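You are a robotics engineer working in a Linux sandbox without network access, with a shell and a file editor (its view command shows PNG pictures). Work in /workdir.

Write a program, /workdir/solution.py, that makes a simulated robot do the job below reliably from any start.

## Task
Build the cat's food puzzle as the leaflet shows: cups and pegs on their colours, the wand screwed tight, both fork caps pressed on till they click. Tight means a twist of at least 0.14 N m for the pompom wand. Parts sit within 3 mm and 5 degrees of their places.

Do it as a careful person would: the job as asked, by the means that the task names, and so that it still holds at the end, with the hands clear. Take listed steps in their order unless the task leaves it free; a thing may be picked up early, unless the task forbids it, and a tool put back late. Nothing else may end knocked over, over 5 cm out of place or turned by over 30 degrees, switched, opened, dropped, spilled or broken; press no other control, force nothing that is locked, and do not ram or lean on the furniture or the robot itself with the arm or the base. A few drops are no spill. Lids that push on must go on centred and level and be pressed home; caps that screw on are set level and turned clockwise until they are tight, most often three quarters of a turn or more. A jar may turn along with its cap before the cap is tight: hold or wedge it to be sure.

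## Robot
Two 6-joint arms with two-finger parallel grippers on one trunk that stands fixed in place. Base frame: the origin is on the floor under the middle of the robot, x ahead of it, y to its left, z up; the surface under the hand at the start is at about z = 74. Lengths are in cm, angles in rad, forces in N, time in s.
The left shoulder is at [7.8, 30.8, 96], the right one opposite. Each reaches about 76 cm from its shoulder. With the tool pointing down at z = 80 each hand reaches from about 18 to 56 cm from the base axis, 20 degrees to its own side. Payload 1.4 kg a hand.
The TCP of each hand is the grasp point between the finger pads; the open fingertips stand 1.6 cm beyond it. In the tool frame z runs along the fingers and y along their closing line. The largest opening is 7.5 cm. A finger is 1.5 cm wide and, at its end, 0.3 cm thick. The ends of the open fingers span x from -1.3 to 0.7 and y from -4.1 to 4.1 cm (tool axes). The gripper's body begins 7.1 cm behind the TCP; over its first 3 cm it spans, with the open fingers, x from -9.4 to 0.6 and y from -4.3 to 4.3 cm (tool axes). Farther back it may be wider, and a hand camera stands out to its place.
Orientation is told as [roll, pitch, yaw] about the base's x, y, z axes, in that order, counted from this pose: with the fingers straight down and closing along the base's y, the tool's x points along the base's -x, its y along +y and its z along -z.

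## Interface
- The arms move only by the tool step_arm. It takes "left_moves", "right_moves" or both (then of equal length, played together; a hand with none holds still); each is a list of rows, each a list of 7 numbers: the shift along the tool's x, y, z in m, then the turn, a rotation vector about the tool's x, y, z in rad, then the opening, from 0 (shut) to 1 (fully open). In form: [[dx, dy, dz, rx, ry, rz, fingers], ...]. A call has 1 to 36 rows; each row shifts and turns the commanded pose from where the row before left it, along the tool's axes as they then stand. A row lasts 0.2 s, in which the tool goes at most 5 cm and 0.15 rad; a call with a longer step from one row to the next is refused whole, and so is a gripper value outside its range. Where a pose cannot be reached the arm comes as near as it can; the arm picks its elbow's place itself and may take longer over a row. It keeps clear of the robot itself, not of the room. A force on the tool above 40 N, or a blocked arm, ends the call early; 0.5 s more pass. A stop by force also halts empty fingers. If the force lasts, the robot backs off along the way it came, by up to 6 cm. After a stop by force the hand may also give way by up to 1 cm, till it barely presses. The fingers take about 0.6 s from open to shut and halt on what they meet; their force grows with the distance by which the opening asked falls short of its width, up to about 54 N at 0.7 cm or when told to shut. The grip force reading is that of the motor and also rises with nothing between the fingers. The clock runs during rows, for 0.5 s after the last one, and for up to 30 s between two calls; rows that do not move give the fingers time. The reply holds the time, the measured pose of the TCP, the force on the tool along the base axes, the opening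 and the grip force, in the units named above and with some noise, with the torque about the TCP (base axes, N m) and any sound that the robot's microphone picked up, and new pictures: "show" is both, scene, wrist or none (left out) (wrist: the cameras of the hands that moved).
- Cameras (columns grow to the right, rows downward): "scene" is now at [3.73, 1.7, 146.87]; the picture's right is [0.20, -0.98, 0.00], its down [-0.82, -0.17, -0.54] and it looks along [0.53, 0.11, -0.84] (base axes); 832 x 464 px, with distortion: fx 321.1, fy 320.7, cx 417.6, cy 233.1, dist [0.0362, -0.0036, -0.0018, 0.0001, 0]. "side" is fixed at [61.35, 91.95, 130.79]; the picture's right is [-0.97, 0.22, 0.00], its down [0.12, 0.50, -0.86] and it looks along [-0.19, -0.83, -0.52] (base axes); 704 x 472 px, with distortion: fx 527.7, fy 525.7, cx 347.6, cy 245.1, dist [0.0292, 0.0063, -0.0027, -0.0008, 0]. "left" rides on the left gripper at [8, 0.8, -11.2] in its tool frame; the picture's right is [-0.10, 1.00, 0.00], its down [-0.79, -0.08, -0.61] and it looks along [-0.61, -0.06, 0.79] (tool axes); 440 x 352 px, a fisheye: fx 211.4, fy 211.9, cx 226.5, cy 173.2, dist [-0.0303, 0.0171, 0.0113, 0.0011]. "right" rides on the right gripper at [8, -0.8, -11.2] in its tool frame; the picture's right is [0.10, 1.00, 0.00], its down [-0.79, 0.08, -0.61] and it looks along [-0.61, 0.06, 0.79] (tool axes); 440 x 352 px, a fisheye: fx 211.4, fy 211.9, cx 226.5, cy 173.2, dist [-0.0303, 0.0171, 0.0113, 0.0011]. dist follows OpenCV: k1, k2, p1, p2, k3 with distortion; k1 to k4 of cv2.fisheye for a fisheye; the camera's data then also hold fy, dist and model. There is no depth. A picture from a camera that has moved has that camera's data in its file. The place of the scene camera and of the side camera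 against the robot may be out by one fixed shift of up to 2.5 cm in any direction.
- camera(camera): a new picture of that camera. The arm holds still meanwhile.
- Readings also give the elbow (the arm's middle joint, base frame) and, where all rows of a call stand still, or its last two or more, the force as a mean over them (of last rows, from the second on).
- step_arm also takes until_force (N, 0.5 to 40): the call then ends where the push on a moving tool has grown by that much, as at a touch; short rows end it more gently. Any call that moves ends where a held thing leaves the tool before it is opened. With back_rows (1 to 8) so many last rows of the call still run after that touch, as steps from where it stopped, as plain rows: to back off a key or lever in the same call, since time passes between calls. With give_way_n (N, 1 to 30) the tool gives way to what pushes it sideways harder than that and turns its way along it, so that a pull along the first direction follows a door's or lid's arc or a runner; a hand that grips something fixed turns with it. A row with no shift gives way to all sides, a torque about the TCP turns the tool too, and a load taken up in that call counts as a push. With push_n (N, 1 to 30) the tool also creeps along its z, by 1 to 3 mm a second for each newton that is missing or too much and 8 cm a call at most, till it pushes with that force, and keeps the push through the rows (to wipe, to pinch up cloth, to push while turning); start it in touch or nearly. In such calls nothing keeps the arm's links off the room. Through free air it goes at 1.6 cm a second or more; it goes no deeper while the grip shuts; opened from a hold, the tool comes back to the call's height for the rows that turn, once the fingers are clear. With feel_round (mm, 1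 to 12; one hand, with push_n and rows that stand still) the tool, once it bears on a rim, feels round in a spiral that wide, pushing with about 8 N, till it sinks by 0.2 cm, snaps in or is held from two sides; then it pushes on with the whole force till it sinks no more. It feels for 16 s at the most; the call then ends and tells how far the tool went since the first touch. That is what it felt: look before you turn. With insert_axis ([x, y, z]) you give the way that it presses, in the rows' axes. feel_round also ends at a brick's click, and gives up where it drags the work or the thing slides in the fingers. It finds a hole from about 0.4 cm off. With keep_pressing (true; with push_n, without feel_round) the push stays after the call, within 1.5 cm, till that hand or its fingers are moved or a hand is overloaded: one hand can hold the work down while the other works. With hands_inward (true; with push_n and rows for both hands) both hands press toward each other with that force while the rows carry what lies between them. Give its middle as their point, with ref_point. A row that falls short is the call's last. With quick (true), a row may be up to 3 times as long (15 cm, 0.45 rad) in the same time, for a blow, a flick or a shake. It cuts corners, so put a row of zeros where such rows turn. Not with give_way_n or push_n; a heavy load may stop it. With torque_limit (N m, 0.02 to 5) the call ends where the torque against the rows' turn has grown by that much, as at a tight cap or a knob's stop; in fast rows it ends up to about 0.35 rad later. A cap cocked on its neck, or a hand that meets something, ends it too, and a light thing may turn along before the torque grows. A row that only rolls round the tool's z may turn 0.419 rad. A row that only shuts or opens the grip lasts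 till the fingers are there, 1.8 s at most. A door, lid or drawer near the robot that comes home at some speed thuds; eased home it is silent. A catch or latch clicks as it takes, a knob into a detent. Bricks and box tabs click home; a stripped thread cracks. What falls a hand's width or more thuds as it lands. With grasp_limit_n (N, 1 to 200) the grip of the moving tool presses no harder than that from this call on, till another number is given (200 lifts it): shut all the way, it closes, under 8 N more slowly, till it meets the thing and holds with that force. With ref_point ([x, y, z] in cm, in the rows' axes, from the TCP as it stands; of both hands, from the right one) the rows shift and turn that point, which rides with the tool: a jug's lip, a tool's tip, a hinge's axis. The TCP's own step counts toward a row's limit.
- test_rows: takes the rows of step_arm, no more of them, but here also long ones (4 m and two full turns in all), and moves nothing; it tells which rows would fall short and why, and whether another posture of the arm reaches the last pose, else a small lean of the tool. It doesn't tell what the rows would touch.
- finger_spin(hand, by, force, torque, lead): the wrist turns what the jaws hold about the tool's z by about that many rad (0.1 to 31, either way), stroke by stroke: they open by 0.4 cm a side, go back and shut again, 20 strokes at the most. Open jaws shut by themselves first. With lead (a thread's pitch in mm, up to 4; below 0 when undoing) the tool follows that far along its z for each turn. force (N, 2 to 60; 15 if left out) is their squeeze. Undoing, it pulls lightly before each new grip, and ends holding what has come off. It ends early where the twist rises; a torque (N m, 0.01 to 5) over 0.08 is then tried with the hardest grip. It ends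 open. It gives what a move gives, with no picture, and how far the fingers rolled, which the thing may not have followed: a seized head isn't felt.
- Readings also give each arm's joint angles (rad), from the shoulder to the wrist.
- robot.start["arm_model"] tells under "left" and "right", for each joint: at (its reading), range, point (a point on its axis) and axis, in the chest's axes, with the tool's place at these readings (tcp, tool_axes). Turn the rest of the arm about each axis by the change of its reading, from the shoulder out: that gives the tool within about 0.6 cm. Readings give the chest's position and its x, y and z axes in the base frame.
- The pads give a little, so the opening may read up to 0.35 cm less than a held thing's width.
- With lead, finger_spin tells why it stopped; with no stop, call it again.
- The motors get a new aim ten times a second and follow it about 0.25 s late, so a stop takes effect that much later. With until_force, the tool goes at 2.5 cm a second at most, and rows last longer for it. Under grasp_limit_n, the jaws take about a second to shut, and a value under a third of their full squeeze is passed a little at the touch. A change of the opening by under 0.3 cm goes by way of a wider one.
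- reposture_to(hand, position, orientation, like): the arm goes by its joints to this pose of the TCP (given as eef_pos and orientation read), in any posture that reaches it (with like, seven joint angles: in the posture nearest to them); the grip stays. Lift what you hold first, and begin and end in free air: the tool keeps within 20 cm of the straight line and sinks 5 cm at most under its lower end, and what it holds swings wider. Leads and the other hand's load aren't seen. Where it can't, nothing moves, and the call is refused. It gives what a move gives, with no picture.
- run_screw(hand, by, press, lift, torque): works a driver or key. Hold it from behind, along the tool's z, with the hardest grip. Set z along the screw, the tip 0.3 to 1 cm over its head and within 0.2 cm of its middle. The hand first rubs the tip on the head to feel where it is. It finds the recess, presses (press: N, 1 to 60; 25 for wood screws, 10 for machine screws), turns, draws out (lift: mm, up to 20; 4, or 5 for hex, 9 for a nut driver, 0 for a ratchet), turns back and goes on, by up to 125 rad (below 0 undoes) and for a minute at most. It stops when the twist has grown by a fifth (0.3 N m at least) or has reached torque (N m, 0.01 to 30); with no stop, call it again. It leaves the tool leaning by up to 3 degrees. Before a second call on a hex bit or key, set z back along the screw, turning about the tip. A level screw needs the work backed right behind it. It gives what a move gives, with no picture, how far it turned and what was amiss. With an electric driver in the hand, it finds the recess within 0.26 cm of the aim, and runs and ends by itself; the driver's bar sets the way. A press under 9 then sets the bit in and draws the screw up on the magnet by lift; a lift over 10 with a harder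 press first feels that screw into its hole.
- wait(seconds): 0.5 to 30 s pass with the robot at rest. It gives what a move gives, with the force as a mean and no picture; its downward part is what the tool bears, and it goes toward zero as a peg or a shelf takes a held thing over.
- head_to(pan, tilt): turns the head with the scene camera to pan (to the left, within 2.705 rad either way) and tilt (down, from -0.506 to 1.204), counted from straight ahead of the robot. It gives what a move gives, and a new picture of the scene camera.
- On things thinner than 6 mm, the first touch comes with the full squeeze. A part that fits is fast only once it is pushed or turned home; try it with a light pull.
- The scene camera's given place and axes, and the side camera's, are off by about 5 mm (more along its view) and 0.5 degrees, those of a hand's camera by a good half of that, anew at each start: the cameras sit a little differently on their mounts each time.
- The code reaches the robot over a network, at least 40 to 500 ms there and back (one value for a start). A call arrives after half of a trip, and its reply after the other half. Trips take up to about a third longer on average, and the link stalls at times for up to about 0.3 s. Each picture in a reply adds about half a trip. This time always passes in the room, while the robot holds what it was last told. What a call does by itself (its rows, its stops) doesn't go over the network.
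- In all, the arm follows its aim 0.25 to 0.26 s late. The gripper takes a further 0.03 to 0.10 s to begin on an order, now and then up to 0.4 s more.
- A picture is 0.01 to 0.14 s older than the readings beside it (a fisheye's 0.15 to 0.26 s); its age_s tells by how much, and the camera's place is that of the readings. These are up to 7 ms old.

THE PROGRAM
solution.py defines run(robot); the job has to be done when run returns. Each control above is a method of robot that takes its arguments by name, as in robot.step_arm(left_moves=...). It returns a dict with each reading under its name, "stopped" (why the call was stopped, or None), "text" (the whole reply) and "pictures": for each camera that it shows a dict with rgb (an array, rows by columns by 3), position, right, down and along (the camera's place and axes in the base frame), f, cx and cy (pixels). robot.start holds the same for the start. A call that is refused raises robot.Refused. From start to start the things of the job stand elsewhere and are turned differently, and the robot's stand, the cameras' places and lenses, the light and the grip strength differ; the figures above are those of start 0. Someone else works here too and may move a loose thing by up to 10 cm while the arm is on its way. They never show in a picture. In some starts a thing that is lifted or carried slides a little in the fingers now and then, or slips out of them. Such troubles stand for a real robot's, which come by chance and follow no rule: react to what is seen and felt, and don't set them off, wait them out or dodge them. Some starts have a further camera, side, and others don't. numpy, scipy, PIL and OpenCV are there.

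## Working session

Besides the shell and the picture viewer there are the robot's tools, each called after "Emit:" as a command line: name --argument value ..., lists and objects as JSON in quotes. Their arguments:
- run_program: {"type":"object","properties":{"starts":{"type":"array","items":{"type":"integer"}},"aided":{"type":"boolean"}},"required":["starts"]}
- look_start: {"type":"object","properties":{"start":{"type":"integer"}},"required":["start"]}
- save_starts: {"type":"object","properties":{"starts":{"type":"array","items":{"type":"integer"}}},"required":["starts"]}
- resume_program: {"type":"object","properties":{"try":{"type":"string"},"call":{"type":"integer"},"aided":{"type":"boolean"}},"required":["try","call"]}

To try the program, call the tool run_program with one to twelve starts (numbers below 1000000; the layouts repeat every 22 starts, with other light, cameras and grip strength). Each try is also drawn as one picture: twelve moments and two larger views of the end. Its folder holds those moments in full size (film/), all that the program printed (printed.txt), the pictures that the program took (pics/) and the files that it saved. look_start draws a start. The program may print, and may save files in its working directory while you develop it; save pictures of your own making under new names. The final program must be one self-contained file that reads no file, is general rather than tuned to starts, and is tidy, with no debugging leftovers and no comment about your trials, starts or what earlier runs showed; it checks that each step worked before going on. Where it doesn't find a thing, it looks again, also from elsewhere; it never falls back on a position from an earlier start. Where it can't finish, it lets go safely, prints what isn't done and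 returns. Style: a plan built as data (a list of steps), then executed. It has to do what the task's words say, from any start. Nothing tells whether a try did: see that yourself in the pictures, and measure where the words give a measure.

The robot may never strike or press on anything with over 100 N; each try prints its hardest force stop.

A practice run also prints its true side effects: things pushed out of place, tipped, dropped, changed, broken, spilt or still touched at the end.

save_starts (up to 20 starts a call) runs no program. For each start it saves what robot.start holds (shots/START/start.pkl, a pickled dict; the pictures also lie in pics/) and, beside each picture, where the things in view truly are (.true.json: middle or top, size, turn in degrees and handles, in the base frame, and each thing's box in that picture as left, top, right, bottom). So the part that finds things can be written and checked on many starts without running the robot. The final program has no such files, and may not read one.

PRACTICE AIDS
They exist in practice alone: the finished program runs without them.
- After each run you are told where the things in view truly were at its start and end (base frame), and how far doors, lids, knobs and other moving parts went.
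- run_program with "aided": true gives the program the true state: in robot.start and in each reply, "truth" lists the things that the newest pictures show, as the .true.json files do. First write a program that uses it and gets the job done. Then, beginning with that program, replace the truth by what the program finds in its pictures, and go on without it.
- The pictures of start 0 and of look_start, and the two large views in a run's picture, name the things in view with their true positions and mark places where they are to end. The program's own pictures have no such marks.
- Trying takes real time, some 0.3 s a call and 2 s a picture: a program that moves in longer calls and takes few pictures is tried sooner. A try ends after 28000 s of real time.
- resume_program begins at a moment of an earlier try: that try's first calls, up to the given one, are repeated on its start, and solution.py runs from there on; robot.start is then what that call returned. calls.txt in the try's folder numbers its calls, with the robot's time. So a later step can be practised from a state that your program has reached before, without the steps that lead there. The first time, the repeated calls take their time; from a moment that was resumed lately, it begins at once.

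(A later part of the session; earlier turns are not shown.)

```bash
cd /workdir && cat src/g_arm.py src/h_cell.py dev/hook.py dev/x_lib.py
```

```text
# ----------------------------------------------------------------------------- arms

OPEN = 7.5
JOINT_PLAY = np.array([0.12, 0.05, 0.05, 0.06, 0.08, 0.08]) * DEG


class Trouble(Exception):
    """A step did not go as it should."""


def line_of(A, B, shift, turn):
    """Poses from A, which is left out, to B, in steps no longer than these."""
    twist = between(A, B)
    n = max(1, math.ceil(norm(twist[3:]) / shift), math.ceil(norm(twist[:3]) / turn))
    return [nudged(A, twist * (i + 1) / n) for i in range(n)]


class Arm:
    """One arm with its gripper and camera. Its methods take and give true poses; aim and told are in the robot's own terms."""

    def __init__(self, robot, world, side):
        self.robot, self.world, self.side = robot, world, side
        self.note(robot.start)
        self.aim, self.opening = self.told, self.width
        self.held, self.grip = None, None
        self.camera = pose(rot(rotvec((inv(self.told) @ View(robot.start["pictures"][side]).given)[:3, :3])), (8, 0.8 * SIDE[side], -11.1))
        self.park = pose(tool_axes(45 * DEG * SIDE[side]), (22, 50 * SIDE[side], 99))

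    def note(self, reply):
        self.reply = reply
        self.told = pose(Rotation.from_euler("xyz", reply[self.side + "_orientation"]).as_matrix() @ DOWN, reply[self.side + "_eef_pos"])
        self.q = np.delete(reply[self.side + "_joint angles"], 2)
        self.width = reply[self.side + "_grip_width"]

    def mount(self, x=None):
        return nudged(self.camera, self.world.errors(self.side, x)[10:])

    def tool(self, x=None):
        """Where the tool is, by the readings."""
        return forward(self.side, sagged(self.q, self.world.errors(self.side, x)))[0] @ inv(forward(self.side, self.q)[0]) @ self.told

    def target(self):
        """Where the tool is told to be."""
        return forward(self.side, sagged(joints(self.side, self.aim)[0], self.world.errors(self.side)))[0]

    def order(self, T):
        q = true = joints(self.side, T)[0]
        for _ in range(3):
            q = q + true - sagged(q, self.world.errors(self.side))
        return forward(self.side, np.clip(q, JOINT_RANGE[:, 0] + (0, 0, FOREARM_BEND, 0, 0, 0), JOINT_RANGE[:, 1]))[0]

    def room(self, T):
        return room(self.side, T, self.world.errors(self.side)[:6])

    def move(self, *poses, opening=None, still=0, pace=3.5, look=False, **options):
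        """Goes through the poses in straight lines, pace cm a row, then stands still. Returns why it was stopped, if it was."""
        self.opening = self.opening if opening is None else opening
        fingers, start, aims = float(np.clip(self.opening / OPEN, 0, 1)), self.target(), [self.aim]
        for end in poses:
            for T in line_of(start, end, pace, pace / 30):
                aims += line_of(aims[-1], self.order(T), 4.8, 0.14)
            start = end
        aims += [aims[-1]] * (still + 3 * look)
        steps = [inv(a) @ b for a, b in zip(aims, aims[1:])]
        rows = [[*(step[:3, 3] / 100).tolist(), *rotvec(step[:3, :3]).tolist(), fingers] for step in steps]
        for i in range(0, len(rows), 36):
            last = i + 36 >= len(rows)
            self.note(self.robot.step_arm(**{self.side + "_moves": rows[i:i + 36]}, show="wrist" if look and last else "none", **options))
            self.aim = self.told if self.reply["stopped"] else aims[-1] if last else aims[i + 36]
            if self.reply["stopped"]:
                break
        return self.reply["stopped"]

    def surroundings(self, tool):
        """What the hand's camera may see, the hand and its load included."""
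        if self.held is not None:
            self.held.put(tool @ self.grip)
        return self.world.things() + gripper(tool, self.width)

    def look(self, search=False):
        """The hand camera's picture at this place, with its pose fitted to the board and the holder, and the tool's pose by it."""
        if self.side not in (self.reply.get("pictures") or {}):
            self.move(look=True)
        view = View(self.reply["pictures"][self.side])
        J = slopes(lambda q: forward(self.side, q)[0] @ self.camera, self.q) * JOINT_PLAY
        wobble = J @ J.T + np.diag([5e-4] * 3 + [0.03] * 3) ** 2
        view.counts = self.world.absorb(view, lambda x: self.tool(x) @ self.mount(x), wobble, self.world.bases, self.surroundings(self.tool()), search)
        view.tool = view.T @ inv(self.mount())
        view.things = self.surroundings(view.tool)
        return view

    def look_at_fingers(self):
        """Learns from the open fingers how the camera sits on the hand."""
        view, tool = View(self.reply["pictures"][self.side]), self.tool()
        hand = gripper(tool, self.width, vague=False)
        self.world.absorb(view, lambda x: tool @ self.mount(x), np.diag([2e-4] * 3 + [0.01] * 3) ** 2, hand[:2], self.world.things() + hand, True)

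    def balls(self, T):
        balls = [placed(hand_balls(self.side, round(max(self.opening, self.width), 1)), T), arm_balls(self.side, T)]
        if self.held is not None:
            corners = self.held.shape.corners[::1 + len(self.held.shape.corners) // 50]
            balls.append(np.c_[apply(T @ self.grip, corners), np.full(len(corners), 0.3)])
        return np.vstack(balls)

    def way_up(self, T, level):
        """Poses from T up to a level: straight up while the arm can, then from the shoulder."""
        way = [T]
        while T[2, 3] < level - 0.1 and len(way) < 30:
            above = raised(T, min(2.0, level - T[2, 3]))
            T = above if self.room(above) > min(0.4, self.room(T)) else forward(self.side, joints(self.side, T)[0] - (0, 0.035, 0, 0, 0, 0))[0]
            way.append(T)
        return way

    def travel(self, T, **options):
        """Goes to a pose by a way that is clear of all things."""
        start, things, ways = self.target(), self.world.things(without=[self.held]) + [PLINTH], []
        for level in min(start[2, 3], T[2, 3]) + np.arange(0, 25, 3):
            up, down = self.way_up(start, level), self.way_up(T, level)
            a, b = joints(self.side, up[-1])[0], joints(self.side, down[-1])[0]
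            across = [forward(self.side, q)[0] for q in np.linspace(a, b, 2 + int(abs(b - a).max() / 0.035))]
            ways.append((min(clearance(self.balls(P), things) for P in across), up[1:] + across[1:] + down[-2::-1]))
            if ways[-1][0] > 1.8:
                break
        gap, way = max(ways, key=lambda entry: entry[0])
        if gap < 0.5:
            raise Trouble("no clear way for the arm")
        if self.move(*way, **options):
            raise Trouble("the arm was stopped on its way")


# ----------------------------------------------------------------------------- looking round

KIT = ([("wand", "fork")] + [("fork", "fork")] * 2 + [("fence", "teal")] * 3 + [("tall peg", "orange")] * 3 + [("drum", "purple")]
       + [("cup", colour) for colour in CUP_WELLS] + [("lid", "white")] * 3 + [("cap", "black")] * 2 + [("short peg", "green")] * 2)


class Cell:
    """The robot with its two arms and what it knows of the table."""

    def __init__(self, robot):
        self.robot, self.world = robot, World()
        self.arms = {side: Arm(robot, self.world, side) for side in SIDE}

    def park(self, but=None):
        for side, arm in self.arms.items():
            if side != but and norm(between(arm.target(), arm.park)[3:]) > 6:
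                arm.travel(arm.park)

    def head_view(self, pan=0.15, tilt=0.95):
        return View(self.robot.head_to(pan=pan, tilt=tilt)["pictures"]["scene"])

    def anchor(self, view):
        world = self.world
        return world.absorb(view, lambda x: nudged(view.given, world.errors("head", x)), np.diag([1e-3] * 3 + [0.05] * 3) ** 2,
                            world.bases, world.things(), True)

    def begin(self):
        world = self.world
        for arm in self.arms.values():
            if arm.move(*arm.way_up(arm.target(), 98)[1:], opening=OPEN, still=1):
                raise Trouble("the arm was stopped on its way")
        self.park()
        view = self.head_view()
        for base in (world.board, world.holder):
            world.loosen(base, 0, 0, find_base(view, base)[1])
            self.anchor(view)
        world.leaflet.T = find_leaflet(view, world.leaflet, world.things())[1]
        for kind, colour in KIT:
            part = Thing(kind, SHAPES[kind], colour)
            if kind in HOLDER_PLACES:
                part.put(world.holder.T @ HOLDER_PLACES[kind][sum(p.kind == kind for p in world.parts)], world.holder)
            world.parts.append(part)
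        for arm in self.arms.values():
            self.calibrate(arm)
        self.anchor(view)
        world.leaflet.T = find_leaflet(view, world.leaflet, world.things())[1]
        for part in world.parts:
            if part.T is None:
                part.put(find_on_table(view, part, world.things())[1])

    def calibrate(self, arm):
        """Looks at the board from several postures, high above everything."""
        s, base, middle = SIDE[arm.side], arm_base(arm.side), self.world.board.middle
        ahead = math.atan2(*(middle - base)[1::-1])
        own = np.array([36, 38 * s, 0])
        for tilt, yaw, back in ((20, ahead - 0.7 * s, 14), (0, ahead, 14), (40, ahead, 9), (20, ahead + 0.7 * s, 14),
                                (15, math.atan2(*(middle - own)[1::-1]), norm((middle - own)[:2]))):
            T = pose(tool_axes(yaw, tilt * DEG), (middle[0] - back * math.cos(yaw), middle[1] - back * math.sin(yaw), 94))
            for _ in range(30):
                if arm.room(T) < 2:
                    T = shifted(T, unit(((30, 30 * s, 0) - T[:3, 3]) * (1, 1, 0)))
            arm.travel(T, look=True)
            arm.look_at_fingers()
            arm.look(search=True)
        arm.travel(arm.park)


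import pickle,time,base64,zlib,traceback,os
np.set_printoptions(precision=2,suppress=True,linewidth=200)
def say(*a):
    with open('say.txt','a') as f: print(*a,file=f)
def tw(t): return '[%s]deg [%s]mm'%(' '.join('%.1f'%x for x in t[:3]/DEG),' '.join('%.1f'%x for x in t[3:]*10))
class Spy:
    def __init__(s,robot): s.r=robot; s.start=robot.start; s.Refused=robot.Refused; s.n=0
    def __getattr__(s,name):
        def call(**kw):
            r=getattr(s.r,name)(**kw); s.n+=1
            odd=[l for l in r.get('text','').split('\n') if l and not any(k in l for k in ('time_s','_eef_pos','_orientation','_force:','mean force','_wrist_torque','_grip_width','_joint angles','_elbow','joints allow','chest ','head pan'))]
            if odd: say('   ~%d'%s.n,*odd,[k for k in r if not k.startswith(('left','right','chest','head','time_s','text','stopped','pictures'))] or '')
            return r
        return call
def overlay(view,things,centre,name,r=70,scale=3):
    im=cv2.resize(view.rgb,None,fx=scale,fy=scale,interpolation=cv2.INTER_CUBIC)
    for t in things:
        l=match(view,outline(view,t,getattr(view,'things',things)),2)
        if not len(l.points): continue
        for p,o in zip(view.project(apply(t.T,l.points)),l.agreeing(view)): cv2.circle(im,(int(round(((p[0]+.5)*scale-.5)*8)),int(round(((p[1]+.5)*scale-.5)*8))),8,(0,255,0) if o else (255,0,255),-1,cv2.LINE_AA,3)
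    im=cv2.copyMakeBorder(im,900,900,900,900,0); x,y=(np.clip(view.project(centre),0,view.size)*scale+900).astype(int); im=im[y-r*scale:y+r*scale,x-r*scale:x+r*scale]
    if view.fisheye: im=im[::-1,::-1]
    im=np.ascontiguousarray(im); cv2.putText(im,name,(3,14),0,0.5,(255,255,0)); cv2.imwrite('o_%s.jpg'%name,im[...,::-1])
def status(arm,tag=''):
    r=arm.reply; s=arm.side
    say('  #%d'%arm.robot.n,tag,'t%.0f'%r['time_s'],'told-aim',tw(between(arm.aim,arm.told)),'dq',np.round((arm.q-joints(s,arm.aim)[0])/DEG,1),'F',r[s+'_force'],'Tq',r[s+'_wrist_torque'],'w',arm.width,r[s+'_finger_force'],'STOP '+str(r['stopped']) if r['stopped'] else '')
def dump(cell,name):
    w=cell.world; ix={id(w.board):'board',id(w.holder):'holder'}
    pickle.dump(dict(x=w.x,cov=w.cov,leaf=w.leaflet.T,parts=[(p.kind,p.colour,p.T,ix.get(id(p.carrier)),p.local) for p in w.parts],n=cell.robot.n,
      arms={s:(a.aim,a.opening,None if a.held is None else w.parts.index(a.held),a.grip,a.camera) for s,a in cell.arms.items()}),open(name+'.pkl','wb'))
def restore(robot,blob):
    d=pickle.loads(base64.b64decode(blob)); cell=Cell.__new__(Cell); cell.robot=robot; robot.n=d['n']; w=cell.world=World(); w.x,w.cov,w.leaflet.T=d['x'],d['cov'],d['leaf']; w.board.T=w.holder.T=np.eye(4)
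    w.parts=[Thing(k,SHAPES[k],c,T,False,getattr(w,b) if b else None,L) for k,c,T,b,L in d['parts']]; w.arrange(); cell.arms={}
    for s,(aim,o,h,g,cam) in d['arms'].items():
        a=cell.arms[s]=Arm.__new__(Arm); a.robot,a.world,a.side=robot,w,s; a.note(robot.start); a.aim,a.opening,a.held,a.grip,a.camera=aim,o,None if h is None else w.parts[h],g,cam; a.park=pose(tool_axes(45*DEG*SIDE[s]),(22,50*SIDE[s],99))
    return cell
def hold_freedom(tool,shift,turn):
    R=tool[:3,:3]; return block_diag(R*[0.006,turn,0.006],R*[shift,0.04,shift])
def refit_held(arm,view,shift=0.12,turn=0.03):
    p=arm.held; T0=p.T; pivot=np.eye(6); d=p.T[:3,3]-view.tool[:3,3]; pivot[3:,:3]=np.cross(np.eye(3),d).T
    r=fit([view],p,view.things,pivot@hold_freedom(view.tool,shift,turn),(4,2.5,2)); arm.grip=inv(view.tool)@p.T
    say('   held',np.round(r,2),tw(between(T0,p.T)),'score %.2f'%shown_well(view,p,view.things),view.counts)
def xpick(cell,part,leg,tag,force=25):
    arm=cell.arms[leg.side]; g=leg.grasp; cell.park(but=leg.side); G=leg.turn@g.G
    tool=part.T@G; say('PICK',part.kind,leg.side,'tilt',round(math.degrees(math.acos(-tool[2,2]))),tool[:3,3],'room %.1f'%arm.room(tool))
    arm.travel(raised(tool,rise(part,part.T,tool)),opening=g.width+g.play,look=True)
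    for k in range(3):
        v=arm.look(); T0=part.T; r=fit([v],part,v.things,level_freedom(0.4 if part.carrier is None else 0.05,0.001 if part.kind in ROUND else 0.08 if part.carrier is None else .005)); part.put(part.T,part.carrier)
        tool=part.T@G; err=between(v.tool,tool); status(arm,'pre'); say('   part',np.round(r,2),tw(between(T0,part.T)),'err',tw(err),v.counts)
        if k==0: overlay(v,[part]+cell.world.bases,part.middle,tag+'a')
        if k==2 or k==1 and norm(err[3:])<0.12: break
        arm.move(nudged(arm.target(),err) if k else nudged(arm.target(),err),pace=1.5,look=True)
    arm.move(opening=0,still=1,grasp_limit_n=force,look=True); status(arm,'shut')
    E=between(np.eye(4),inv(v.tool)@part.T@G)*[0,1,0,1,0,1]; arm.held,arm.grip=part,nudged(np.eye(4),E)@inv(G)
    v=arm.look(); refit_held(arm,v)
    arm.move(raised(arm.target(),3.5),pace=0.7,look=True); status(arm,'up'); v=arm.look(); refit_held(arm,v); overlay(v,[part]+cell.world.bases,part.middle,tag+'b')
    return arm
def xhover(cell,arm,seat,g,tag,gap=0.3):
    part=arm.held; ch=Choice(cell.world,arm.side,part,seat.T,[Grasp(inv(arm.grip),g.width,g.play)]); s=ch.settle(0); S=inv(seat.T)@ch.variants[s]
    tool=ch.tools[0,s]; say('PLACE cost %.1f'%ch.costs[0,s],tool[:3,3],'room %.1f'%arm.room(tool))
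    arm.travel(raised(tool,seat.depth+2),look=True)
    for k in range(5):
        v=arm.look(); status(arm,'hover'); refit_held(arm,v,0.05,0.01)
        want=raised(seat.T@S,seat.depth+gap); err=between(part.T,want); say('   err',tw(err))
        if k and norm(err[3:5])<0.05 or k==4: break
        arm.move(want@inv(part.T)@arm.target(),pace=1.0,look=True)
    overlay(v,[part]+cell.world.bases,part.T[:3,3],tag+'c')
    return S,v
def xwhere(arm,seat,S,tag=None):
    v=arm.look(); refit_held(arm,v,0.05,0.01); say('   off seat',tw(between(seat.T@S,arm.held.T)),'| by reading',tw(between(seat.T@S,arm.tool()@arm.grip)))
    if tag: overlay(v,[arm.held]+arm.world.bases,arm.held.T[:3,3],tag)
def xrelease(cell,arm,seat,S,g,tag):
    part=arm.held; arm.move(opening=g.width+g.play,still=3); status(arm,'open'); arm.held=None; part.put(seat.T@S,seat.carrier)
    arm.move(raised(arm.target(),rise(part,part.T,arm.target())),pace=1.0,look=True); v=arm.look(); T0=part.T
    r=fit([v],part,v.things,np.diag([.02,.02,.01,.05,.05,.4])); say('   final',np.round(r,2),tw(between(T0,part.T))); part.put(part.T,seat.carrier); overlay(v,[part]+cell.world.bases,part.middle,tag+'e')
def xsync(arm):
    arm.note(arm.robot.reposture_to(hand=arm.side,position=arm.aim[:3,3].tolist(),orientation=Rotation.from_matrix(arm.aim[:3,:3]@DOWN).as_euler('xyz').tolist(),like=list(arm.reply[arm.side+'_joint angles']))); status(arm,'sync')
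```

```bash
cd /workdir && for f in x1 x2 x3 x7 x9 t2 t3 maps off base2 mont; do echo "#### $f"; cat dev/$f.py; done
```

```text
#### x1
def run(robot):
    cell=Cell(Spy(robot)); W=cell.world
    try:
        t0=time.time(); cell.begin(); dump(cell,'begin'); say('begun',cell.robot.n,time.time()-t0, os.path.exists('/workdir/NOTES.md'), os.getcwd())
        B=BOARD_TOP; done=[]
        for i,(k,c,L,d) in enumerate([('tall peg','orange',at(*PEG_HOLES['orange'][0],B-1.1),1.1),('fork','fork',at(*FORK_SLOTS[0],B-1.2),1.2),('fence','teal',at(*FENCE_SLOTS[0],B-1.2),1.2),('cup','blue',at(*CUP_WELLS['blue'],B-1.2),1.2),('lid','white',at(*CUP_WELLS['blue'],B-1.2+2.25),0.75)]):
            seat=Seat(L,W.board,d); part=[p for p in W.parts if p.kind==k and p.colour==c][0]; tag='%d'%i
            cost,legs=route(W,part,seat); leg=legs[0]
            if len(legs)>1: say('skip',k); continue
            arm=xpick(cell,part,leg,tag); S,v=xhover(cell,arm,seat,leg.grasp,tag); dump(cell,'hover%d'%i)
            for j in range(5):
                arm.move(raised(arm.target(),-0.5),pace=0.25,still=2); status(arm,'down'); say('     z %.2f'%((arm.tool()@arm.grip)[2,3]-seat.T[2,3]))
            xwhere(arm,seat,S,tag+'d')
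            arm.move(arm.tool(),pace=0.3,still=2); status(arm,'ease')
            xrelease(cell,arm,seat,S,leg.grasp,tag)
    except Exception: say(traceback.format_exc())
#### x2
def run(robot):
    cell=restore(Spy(robot),BLOB); W=cell.world
    try:
        B=BOARD_TOP
        seat=Seat(at(*STUD,B),W.board,0.8); part=W.parts[0]
        cost,legs=route(W,part,seat); leg=legs[0]; g=leg.grasp
        arm=xpick(cell,part,leg,'w',force=30); S,v=xhover(cell,arm,seat,g,'w'); dump(cell,'hoverw')
        z=lambda: say('     z %.2f'%((arm.tool()@arm.grip)[2,3]-seat.T[2,3]))
        for j in range(4):
            arm.move(raised(arm.target(),-0.3),pace=0.15,still=2); status(arm,'down'); z()
            if arm.reply[arm.side+'_force'][2]>3: break
        say(arm.reply['text'])
        xwhere(arm,seat,S,'wd'); dump(cell,'onstud')
        if part.T[2,3]-seat.T[2,3]>0.6: return
        about=seat.T[:3,3]
        yaws=[a for a in range(-120,121,10) if arm.room(turned(arm.target(),UP*a*DEG,about))>1]; say(yaws)
        hi,lo=min(max(yaws),50),max(min(yaws),-50); T0=arm.target(); cur=0
        for k in range(7):
            st=arm.move(*[turned(T0,UP*a*DEG,about) for a in range(cur-5,lo-1,-5)],torque_limit=0.2,still=2); status(arm,'turn'); z()
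            xwhere(arm,seat,S,'wt%d'%k)
            now=round(math.degrees(wrap(heading(arm.target())-heading(T0)))); say('   now',now)
            arm.move(opening=g.width+g.play,still=2); status(arm,'open'); arm.held=None; part.put(seat.T@S,seat.carrier)
            arm.move(*[turned(T0,UP*a*DEG,about) for a in range(now+5,hi+1,5)],look=True); cur=hi
            v=arm.look(); T1=part.T; r=fit([v],part,v.things,np.diag([.05,.05,.001,.1,.1,.4])); say('   stands',np.round(r,2),tw(between(T1,part.T)),v.counts); overlay(v,[part]+W.bases,part.T[:3,3]+3*UP,'ws%d'%k,r=100,scale=2)
            if st or r[0]<0.3: break
            dump(cell,'open%d'%k)
            arm.move(opening=0,still=1,grasp_limit_n=30); status(arm,'shut'); arm.held=part; arm.grip=inv(arm.tool())@part.T; S=inv(seat.T)@at(*seat.T[:3,3],heading(part.T))
    except Exception: say(traceback.format_exc())
#### x3
def run(robot):
    cell=restore(Spy(robot),BLOB); W=cell.world
    try:
        part=W.parts[0]; arm=cell.arms['right']; about=apply(W.board.T,(*STUD,2.4)); part.put(at(*about),W.board)
        T0=turned(arm.target(),-UP*50*DEG,about); T0[:3,3]=about+UP*11.72; hi,lo=50,-50
        for k in range(9):
            arm.move(opening=0,still=1,grasp_limit_n=40); status(arm,'shut')
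            st=arm.move(*[turned(T0,UP*a*DEG,about) for a in range(hi-5,lo-1,-5)],torque_limit=0.2,still=2); status(arm,'turn')
            if st:
                say(arm.reply['text']); dump(cell,'tight'); arm.move(still=3); status(arm,'still')
                for j in range(6):
                    arm.move(turned(arm.target(),-UP*2*DEG,about),still=3); status(arm,'more')
                arm.move(arm.tool(),still=2); status(arm,'ease')
            now=round(math.degrees(wrap(heading(arm.target())-heading(T0)))); say('   now',now)
            arm.move(opening=4.4,still=2)
            arm.move(*[turned(T0,UP*a*DEG,about) for a in range(now+5,hi+1,5)],look=bool(st))
            if st: break
        for a in (50,15,-15,-50):
            for h in (0,4):
                arm.move(raised(turned(T0,UP*a*DEG,about),h),look=True); status(arm,'look')
                v=arm.look(); T1=part.T; r=fit([v],part,v.things,np.diag([.05,.05,.001,.2,.2,.4])); say('   stands',np.round(r,2),tw(between(T1,part.T)),v.counts); part.T=T1
            if a>-50: arm.move(raised(turned(T0,UP*(a-15)*DEG,about),4),raised(turned(T0,UP*(a-30)*DEG,about),4))
        dump(cell,'wanded')
    except Exception: say(traceback.format_exc())
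#### x7
def run(robot):
    cell=restore(Spy(robot),BLOB); W=cell.world; B=BOARD_TOP
    try:
        arm=cell.arms['left']; part=arm.held; seat=Seat(at(*FORK_SLOTS[1],B-1.2+7.4),W.board,1.2); g=GRASPS['cap'][0]
        S=min([np.eye(4),at(0,0,0,math.pi)],key=lambda S:norm(between(seat.T@S,part.T)[:3]))
        fork=min([p for p in W.parts if p.kind=='fork'],key=lambda p:norm(p.T[:3,3]-seat.T[:3,3]))
        F=seat.T@S; Rf=F[:3,:3]
        now=lambda:arm.tool()@arm.grip
        def rep(tag):
            r=arm.reply; say('  ',tag,'cap',tw(between(np.eye(4),inv(F)@now())),'lag',np.round((arm.target()@arm.grip-now())[:3,3]@Rf*10,1),'F',np.round(np.array(r['left_force'])@Rf,1),r['stopped'] or '',*[l for l in r['text'].split('\n') if 'click' in l or 'sound' in l])
        def see(tag):
            v=arm.look(); say('     seen',tw(between(np.eye(4),inv(seat.T@S)@part.T)),v.counts); overlay(v,[part,fork]+W.bases,part.T[:3,3],tag,r=55,scale=4)
        def settle(P,tol=.07):
            arm.move(P@inv(arm.grip),pace=1)
            for k in range(5):
                e=between(now(),P)
                if norm(e[3:5])<tol and abs(e[5])<.15: break
                arm.move(nudged(arm.target()@arm.grip,e*.8)@inv(arm.grip),pace=1)
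            rep('settled %d'%k)
        def by(d,**k): arm.move(shifted(arm.target(),Rf@d),pace=.25,**k)
        arm.move(raised(arm.target(),0.5),still=3,grasp_limit_n=200,look=True); see('0')
        def P(su,sv,a,du,dv,dz):
            c=np.array([su*.56,sv*1.87,0]); k=np.array([su*(.5+du),sv*(1.8+dv),dz])
            R=ry(su*a*12*DEG)@rx(-sv*a*6*DEG)
            return F@pose(R,k-R@c)
        for n,(su,sv,du,dv) in enumerate([(-1,-1,.4,.4)]):
            say('HOOK',su,sv,du,dv)
            settle(P(su,sv,1,du,dv,.25)); lag0=(arm.target()@arm.grip-now())[:3,3]@Rf
            lag=lambda:(arm.target()@arm.grip-now())[:3,3]@Rf-lag0
            for k in range(6):
                by([0,0,-.2]); rep('down')
                if lag()[2]<-.25: break
            see('%da'%n)
            for k in range(6):
                l=lag(); go=[-su*.35*(-su*l[0]<.7),-sv*.3*(-sv*l[1]<.5),np.clip(-.3-l[2],-.25,.25)]
                if not go[0] and not go[1]: break
                by(go); rep('drag')
            see('%db'%n)
            A=arm.target()@arm.grip; c=apply(A,[su*.56,sv*1.87,0]); arm.move(raised(turned(A,between(P(su,sv,1,0,0,0),F)[:3],c),-.15)@inv(arm.grip),pace=1); rep('level')
            A=arm.target()@arm.grip; arm.move(pose(A[:3,:3],[*(F[:3,3]+Rf@lag0)[:2],A[2,3]-.15])@inv(arm.grip),pace=.3,look=True); rep('centre'); see('%dc'%n)
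            dump(cell,'hooked%d'%n)
            for k in range(8):
                d=np.clip((F-now())[:3,3]@Rf*.7,-.3,.3); d[2]=-.3; by(d,still=2); rep('press')
                if arm.reply['left_force'][2]>19: break
            see('p'); arm.move(raised(arm.target(),1.2),pace=.4,still=2); rep('ease'); see('q'); seat.local=at(*FORK_SLOTS[1],B-1.2+6.7); xrelease(cell,arm,seat,S,g,'r'); dump(cell,'capped')
            T0=arm.target()
            for a,t,h,b in ((0,0,1,4),(-40,0,0,2),(-70,-10,0,0)):
                T=shifted(turned(T0,UP*a*DEG,part.middle),[-b*.9,b*.2,h])
                if arm.room(T)>0.3 and clearance(arm.balls(T),W.things())>.3: arm.move(T,look=True); v=arm.look(); overlay(v,[part,fork]+W.bases,part.T[:3,3],'v%d'%a,r=55,scale=4)
    except Exception: say(traceback.format_exc())
#### x9
def run(robot):
    cell=restore(Spy(robot),BLOB); W=cell.world; B=BOARD_TOP
    try:
        arm=cell.arms['left']; part=arm.held; seat=Seat(at(*FORK_SLOTS[1],B-1.2+7.4),W.board,1.2); g=GRASPS['cap'][0]
        S=min([np.eye(4),at(0,0,0,math.pi)],key=lambda S:norm(between(seat.T@S,part.T)[:3])); F=seat.T@S
        now=lambda:arm.tool()@arm.grip; P=now()
        for k in range(10):
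            d=np.clip((P-now())[:3,3]*1.0,-.3,.3); d[2]=-.25
            arm.move(shifted(arm.target(),d),pace=.2,still=2); status(arm,'press'); say('    cap',tw(between(F,now())))
            if arm.reply['left_force'][2]>28 or arm.reply['stopped']: break
        arm.move(look=True); v=arm.look(); refit_held(arm,v); say('seen',tw(between(F,part.T))); overlay(v,[part]+W.bases,part.middle,'p0',r=55,scale=4)
        arm.move(arm.tool(),pace=.5); seat.local=at(*FORK_SLOTS[1],B-1.2+6.5); xrelease(cell,arm,seat,S,g,'r'); say('final',tw(between(F,part.T)))
    except Exception: say(traceback.format_exc())
#### t2
exec(open('/workdir/dev/base2.py').read())
from truth import truth
np.set_printoptions(precision=2)
PARTS=[('wand','fork')]+[('fork','fork')]*2+[('fence','teal')]*3+[('tall peg','orange')]*3+[('drum','purple')]+[('cup',c) for c in CUP_WELLS]+[('lid','white')]*3+[('cap','black')]*2+[('short peg','green')]*2
def survey(s):
    if s<11: r=[r for n,k,r in pickle.load(open(f'runs/007_start{s}/log.pkl','rb')) if n=='head_to'][0]
    else: r=pickle.load(open(f'shots/{s}/start.pkl','rb')); r['truth']=truth(s)
    v=View(r['pictures']['scene']); W=World(); t0=time.time(); tr=r['truth']; out=[]
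    cam=lambda x:nudged(v.given,W.errors('head',x)); wob=np.diag([3e-4]*3+[.03]*3)**2
    for b in (W.board,W.holder):
        sc,T=find_base(v,b); out.append('%s %.2f'%(b.kind[:2],sc)); W.loosen(b,0,0,T); c=W.absorb(v,cam,wob,W.bases,W.things(),True)
    out.append(str(c))
    sc,W.leaflet.T=find_leaflet(v,W.leaflet,W.things()); out.append('leaf %.2f'%sc)
    b=[t for t in tr if t['name']=='puzzle board'][0]; F=at(*b['centre'][:2],TABLE,b['yaw']*DEG)@inv(W.board.T); t1=time.time()
    for k,c in PARTS:
        p=Thing(k,SHAPES[k],c)
        if k in HOLDER_PLACES:
            p.put(W.holder.T@HOLDER_PLACES[k][sum(q.kind==k for q in W.parts)],W.holder); W.parts.append(p); continue
        sc,p.T=find_on_table(v,p,W.things()); e=''
        if p.T is not None:
            W.parts.append(p)
            if k not in('cap','drum'): e='/%.1f'%min(norm(apply(F,p.middle)-t['centre']) for t in tr)
        out.append('%s %.2f%s'%(k[:3],sc,e))
    out.append('|'+' '.join('%.1f'%shown_well(v,p,W.things()) for p in W.parts[:9]))
    print(s,' '.join(out),'%.0f+%.0fs'%(t1-t0,time.time()-t1),flush=True)
    return W,v,F
if __name__=='__main__':
    ims=[]
    for s in map(int,sys.argv[1:]):
        W,v,F=survey(s); ims.append(draw(v,[match(v,outline(v,t,W.things()),2) for t in W.things()],2)[80:760,300:1400])
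        pickle.dump([(t.kind,t.colour,F@t.T) for t in W.things()],open(f'dev/lay{s}.pkl','wb'))
        save(ims[-1],f'v/s{s}.png')
#### t3
exec(open('/workdir/dev/base2.py').read())
def load(s):
    W=World()
    for k,c,T in pickle.load(open(f'dev/lay{s}.pkl','rb')):
        if k in('board','holder'): W.loosen(getattr(W,k),0,0,T)
        elif k=='leaflet': W.leaflet.T=T
        else: W.parts.append(Thing(k,SHAPES[k],c,T))
    return W
B=BOARD_TOP
PLAN=[('wand','fork',at(*STUD,B))]+[('fork','fork',at(*p,B-1.2)) for p in FORK_SLOTS]+[('drum','purple',at(-8.1,5,B-1.2+5.95))]+[('cap','black',at(*p,B-1.2+6.6)) for p in FORK_SLOTS]
PLAN+=[(k,c,at(*p,B-1.1)) for k,c in(('short peg','green'),('tall peg','orange')) for p in PEG_HOLES[c]]+[('fence','teal',at(*p,B-1.2)) for p in FENCE_SLOTS]
PLAN+=[('cup',c,at(*p,B-1.2)) for c,p in CUP_WELLS.items()]+[('lid','white',at(*p,B-1.2+2.25)) for p in CUP_WELLS.values()]
if __name__=='__main__':
  for s in map(int,sys.argv[1:]):
    W=load(s); done=[]; out=[]; t0=time.time()
    for k,c,L in PLAN:
        seat=Seat(L,W.board,1.2); cands=[p for p in W.parts if p.kind==k and p.colour==c and p not in done]
        if not cands: continue
        p=min(cands,key=lambda p:norm(p.T[:3,3]-seat.T[:3,3])); cost,legs=route(W,p,seat)
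        tl=lambda l:'%s%d'%(l.side[0],round(math.degrees(math.atan2(-l.grasp.G[2,0],-l.grasp.G[2,2]))))
        out.append('%s:%s'%(k[:2],'NONE' if not legs else '+'.join(tl(l)+('' if l.seat is seat else 'T' if l.seat.carrier is None else 'H') for l in legs)+('(%.0f)'%cost if cost>4.5 else '')))
        p.T=seat.T; done.append(p)
    print(s,' '.join(out),'%.0fs'%(time.time()-t0),flush=True)
#### maps
exec(open('/workdir/dev/t3.py').read().split("if __name__")[0])
def top(W,tag,extra=()):
    k=2.6; im=np.full((int(72*k),int(125*k),3),235,np.uint8); P=lambda p:np.c_[(65-p[:,1])*k,(88-p[:,0])*k].astype(np.int32)
    for s in(-30,30):
        for r in (52,66): cv2.circle(im,tuple(P(np.array([[6,s]]))[0].tolist()),int(r*k),(200,200,255) if s>0 else (255,200,200))
    for t in W.things():
        for so in t.shape.solids: cv2.fillConvexPoly(im,cv2.convexHull(P(apply(t.T,so.corners))),COLOURS[so.colour or t.colour] if t.kind not in('lid','leaflet') else (170,170,190))
    for B in [W.board.T]+list(extra):
        if B is not W.board.T: cv2.polylines(im,[P(apply(B,np.c_[oblong(0,0,16,10.5),np.zeros(4)]))],True,(0,0,0))
        for p in FORK_SLOTS: cv2.circle(im,tuple(P(apply(B,[[*p,0]]))[0].tolist()),3,(0,0,0),-1 if B is W.board.T else 1)
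    cv2.putText(im,tag,(2,14),0,.5,(0,0,0)); return cv2.copyMakeBorder(im,1,1,1,1,0)
if __name__=='__main__': save(tile([top(load(s),str(s)) for s in range(22)],5),'v/a.png')
#### off
exec(open('/workdir/dev/base2.py').read())
def world_of(f):
    d=pickle.load(open(f,'rb')); w=World(); w.x,w.cov,w.leaflet.T=d['x'],d['cov'],d['leaf']; w.board.T=w.holder.T=np.eye(4)
    w.parts=[Thing(k,SHAPES[k],c,T,False,getattr(w,b) if b else None,L) for k,c,T,b,L in d['parts']]; w.arrange(); w.d=d; return w
def picture(f):
    j=json.load(open(f[:-4]+'.json')); j['rgb']=cv2.imread(f)[...,::-1].copy(); return View(j)
def anchored(W,f,hide=()):
    c='/tmp/anch_'+f.replace('/','_')+'.pkl'
    if os.path.exists(c):
        v=picture(f); v.T,v.tool,v.counts=pickle.load(open(c,'rb')); return v
    v=anchored_(W,f,hide); pickle.dump((v.T,v.tool,v.counts),open(c,'wb')); return v
def anchored_(W,f,hide=()):
    """camera pose of a saved wrist picture, fitted to board and holder"""
    v=picture(f); side='left' if 'left' in f else 'right'; cam=W.d['arms'][side][4]
    told=v.given@inv(cam); q=joints(side,told)[0]; e=W.errors(side); mount=nudged(cam,e[10:])
    x,cov=W.x.copy(),W.cov.copy(); T=forward(side,sagged(q,e))[0]@mount
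    v.counts=W.absorb(v,lambda x:T,np.diag([.005]*3+[.2]*3)**2,W.bases,W.things(without=hide),True)
    W.x,W.cov=x,cov; W.arrange(); v.tool=v.T@inv(mount); return v
from scipy.spatial import cKDTree
def dimfit(make,d0,sd,groups,colour,rounds=3):
    """groups: [(T0, freedom, [(view, other things)])]"""
    keys=list(sd); x=np.zeros(len(keys)+sum(g[1].shape[1] for g in groups))
    def unpack(x):
        d=dict(d0); d.update({k:d0[k]+sd[k]*x[i] for i,k in enumerate(keys)}); i=len(keys); Ts=[]
        for T,F,_ in groups: Ts.append(nudged(T,F@x[i:i+F.shape[1]])); i+=F.shape[1]
        return d,Ts
    for reach in (4,2.5,2)[-rounds:]:
        d,Ts=unpack(x); sh=make(d); obs=[]
        for gi,(g,T) in enumerate(zip(groups,Ts)):
            for v,things in g[2]:
                l=match(v,outline(v,Thing('x',sh,colour,T),things),reach); obs.append((gi,v,l,v.project(apply(T,l.points))[l.found]))
        def res(x):
            d,Ts=unpack(x); sh=make(d); out=[x]
            for gi,v,l,p0 in obs:
                if not len(p0): continue
                P,t,o,_=sh.edges(apply(inv(Ts[gi]),v.eye)); P=apply(Ts[gi],P); px=v.project(P); n=unit((v.project(P+0.02*t@Ts[gi][:3,:3].T)-px)[:,::-1]*[1,-1]); n*=np.sign(np.sum(n*(v.project(P+0.02*o@Ts[gi][:3,:3].T)-px),1))[:,None]
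                j=cKDTree(np.c_[px,6*n]).query(np.c_[p0,6*l.normals[l.found]])[1]
                out.append(np.sum((px[j]-l.pixels[l.found])*n[j],1)/0.6)
            return np.concatenate(out)
        f=res(x); J=np.array([(res(x+0.1*e)-f)/0.1 for e in np.eye(len(x))]).T; dx=np.zeros(len(x))
        for _ in range(8):
            w=1/(1+(f+J@dx)**2); w[:len(x)]=1; H=J.T@(J*w[:,None]); dx=-np.linalg.solve(H,J.T@(w*f))
        x=x+dx; f=f+J@dx
    d,Ts=unpack(x); e=np.sqrt(np.diag(np.linalg.inv(H)))
    print({k:'%.2f+-%.2f'%(d[k],e[i]*sd[k]) for i,k in enumerate(keys)},'rms px %.2f'%(0.6*np.median(abs(f))*1.48))
    return d,Ts
#### base2
import os,sys; os.environ["OMP_NUM_THREADS"]=os.environ["OPENBLAS_NUM_THREADS"]="1"; sys.path.insert(0,"/workdir")
import pickle,time,glob,json
for _f in ('a_geometry','b_shapes','c_vision','d_world','e_find','f_plan'): exec(open(f'/workdir/src/{_f}.py').read())
exec(open('/workdir/dev/dims.py').read())
np.set_printoptions(precision=3,suppress=True,linewidth=160)
from scipy.optimize import least_squares
def save(im,f): cv2.imwrite(f,im[...,::-1])
def draw(v,lines,scale=3,crop=None):
    im=cv2.resize(v.rgb,None,fx=scale,fy=scale,interpolation=cv2.INTER_CUBIC)
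    for l in lines:
        if not len(l.points): continue
        P=v.project(apply(l.thing.T,l.points)); ok=l.agreeing(v)
        for p,o in zip(P,ok): cv2.circle(im,(int(round(((p[0]+.5)*scale-.5)*8)),int(round(((p[1]+.5)*scale-.5)*8))),8,(0,255,0) if o else (255,0,255),-1,cv2.LINE_AA,3)
    if crop is not None:
        c,r=crop; im=cv2.copyMakeBorder(im,2000,2000,2000,2000,0); x,y=(np.clip(np.array(c),-100,900)*scale+2000).astype(int); r=int(r*scale); im=im[y-r:y+r,x-r:x+r]
    return im[::-1,::-1].copy() if v.fisheye else im
def tile(ims,cols):
    h=max(i.shape[0] for i in ims); w=max(i.shape[1] for i in ims)
    ims=[cv2.copyMakeBorder(i,0,h-i.shape[0],0,w-i.shape[1],0) for i in ims]
    while len(ims)%cols: ims.append(ims[0]*0)
    return np.vstack([np.hstack(ims[i:i+cols]) for i in range(0,len(ims),cols)])
def read_pose(r,hand): return pose(Rotation.from_euler('xyz',r[hand+'_orientation']).as_matrix()@DOWN, r[hand+'_eef_pos'])
#### mont
import sys
from PIL import Image, ImageDraw
def mont(files,out,cols=3,scale=1.5,rot=True):
    ims=[Image.open(f).convert('RGB') for f in files]
    w,h=int(ims[0].width*scale),int(ims[0].height*scale)
    W=Image.new('RGB',(w*cols,h*((len(ims)+cols-1)//cols)))
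    for j,(i,f) in enumerate(zip(ims,files)):
        if rot and i.width==440: i=i.rotate(180)
        i=i.resize((w,h),Image.BICUBIC); ImageDraw.Draw(i).text((4,4),f.split('/')[-1],fill=(255,255,0))
        W.paste(i,((j%cols)*w,(j//cols)*h))
    W.save(out)
if __name__=='__main__':
    mont(sys.argv[4:],sys.argv[1],int(sys.argv[2]),float(sys.argv[3]))
```

```bash
cd /workdir && python3 dev/maps.py && cp -r src src_v0 && ls v | head -50; cat runs/023_start9/say.txt | head -60
```

```text
a.png
b.png
m.png
m0.png
m1.png
m2.png
s0.png
s1.png
s10.png
s11.png
s12.png
s13.png
s14.png
s15.png
s16.png
s17.png
s18.png
s19.png
s2.png
s20.png
s21.png
s3.png
s4.png
s5.png
s6.png
s7.png
s8.png
s9.png
     seen [0.2 -0.3 0.1]deg [0.9 -0.9 12.4]mm [(201, 209), (155, 157)]
HOOK -1 -1 0.4 0.4
   settled 3 cap [6.2 -11.9 0.8]deg [-4.5 -3.7 5.8]mm lag [-1.1 -1.5 -2.9] F [-1.4  0.4 -0.4] 
   down cap [6.3 -11.6 0.7]deg [-4.6 -3.6 3.2]mm lag [-1.  -1.6 -2.3] F [-1.1  1.5  0.3] 
   down cap [6.3 -11.7 0.7]deg [-4.2 -3.6 2.5]mm lag [-1.4 -1.6 -3.6] F [ 0.9 -0.6  0.5] 
   down cap [6.3 -11.7 0.7]deg [-4.1 -3.9 -0.5]mm lag [-1.5 -1.3 -2.6] F [ 0.2 -0.2  0.1] 
   down cap [6.4 -12.0 0.8]deg [-3.4 -4.0 -1.2]mm lag [-2.2 -1.3 -3.9] F [0.1 0.  2.6] 
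   down cap [6.5 -12.4 0.9]deg [-1.8 -3.4 -1.7]mm lag [-3.8 -1.8 -5.4] F [-0.1 -0.8  3.7] 
   down cap [6.6 -12.8 1.0]deg [-0.5 -3.0 -2.1]mm lag [-5.1 -2.2 -7.1] F [0.  0.  5.5] 
     seen [6.7 -13.0 1.1]deg [0.6 -2.5 -1.1]mm [(224, 246), (121, 124)]
   drag cap [6.7 -12.8 1.1]deg [2.7 -0.9 -1.9]mm lag [-4.6 -1.3 -6.1] F [-3.3  1.3  4. ] 
   drag cap [6.1 -12.8 0.9]deg [4.8 0.7 -1.4]mm lag [-3.2  0.  -6.4] F [ 0.2 -1.3  6.7] 
   drag cap [5.8 -12.3 0.8]deg [6.0 2.5 -1.8]mm lag [-0.9  1.3 -5.6] F [-3.3 -0.   4.6] 
   drag cap [5.8 -11.5 0.4]deg [6.7 5.4 -3.5]mm lag [ 1.9  1.4 -4.1] F [-4.1 -0.3  3. ] 
   drag cap [5.1 -10.9 0.3]deg [7.9 5.5 -4.6]mm lag [ 4.3  4.3 -4.9] F [-5.8 -1.3  5.1] 
   drag cap [5.0 -10.3 -0.0]deg [8.8 5.3 -5.7]mm lag [ 6.8  4.4 -4.8] F [-7.5 -2.   8.2] 
     seen [4.8 -10.4 -0.3]deg [7.6 1.9 -4.2]mm [(220, 242), (126, 126)]
   ~202 heard: snap ['heard']
   level cap [-1.0 1.8 -0.2]deg [7.9 5.4 -7.6]mm lag [ 8.2  4.3 -7.4] F [-5.6 -1.7  9.3] 
   centre cap [-0.1 -0.7 -0.3]deg [2.3 -0.3 -7.3]mm lag [-3.4 -1.2 -9.2] F [ 0.1  0.2 11.8] 
     seen [-0.2 -0.8 -0.2]deg [3.4 0.7 -5.6]mm [(212, 226), (146, 148)]
   press cap [-0.2 -0.9 -0.3]deg [1.9 0.0 -7.6]mm lag [ -4.7  -1.3 -11.7] F [ 0.3  0.6 13.6] 
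   press cap [-0.3 -1.2 -0.3]deg [1.4 -0.0 -8.6]mm lag [ -5.5  -1.3 -13.8] F [-1.   0.5 17.8] 
   press cap [-0.1 -1.4 -0.3]deg [1.0 -0.0 -9.1]mm lag [ -6.1  -1.3 -16.3] F [-3.5  0.6 17.8] 
   press cap [-0.2 -1.6 -0.3]deg [0.7 -0.2 -9.7]mm lag [ -6.5  -1.1 -18.6] F [-1.9  1.3 22.9] 
     seen [-0.4 -2.0 -0.2]deg [2.5 0.3 -5.9]mm [(206, 224), (142, 145)]
   ease cap [-0.2 -1.2 -0.2]deg [-0.0 -0.0 -6.9]mm lag [-5.7 -1.2 -9.2] F [-3.7  1.   7.8] 
     seen [-0.3 -1.4 -0.1]deg [1.1 0.4 -5.6]mm [(216, 231), (145, 147)]
  #211 open t622 told-aim [-0.2 -0.6 -0.2]deg [3.2 0.9 3.3]mm dq [-0.2 -0.3 -0.1 -0.3  0.  -0.4] F [-0.1, -0.5, 0.6] Tq [-0.02, 0.01, -0.01] w 5.61 0.0 
   final [ 0.54 36.  ] [-0.1 0.3 -0.1]deg [0.4 0.5 2.3]mm
```

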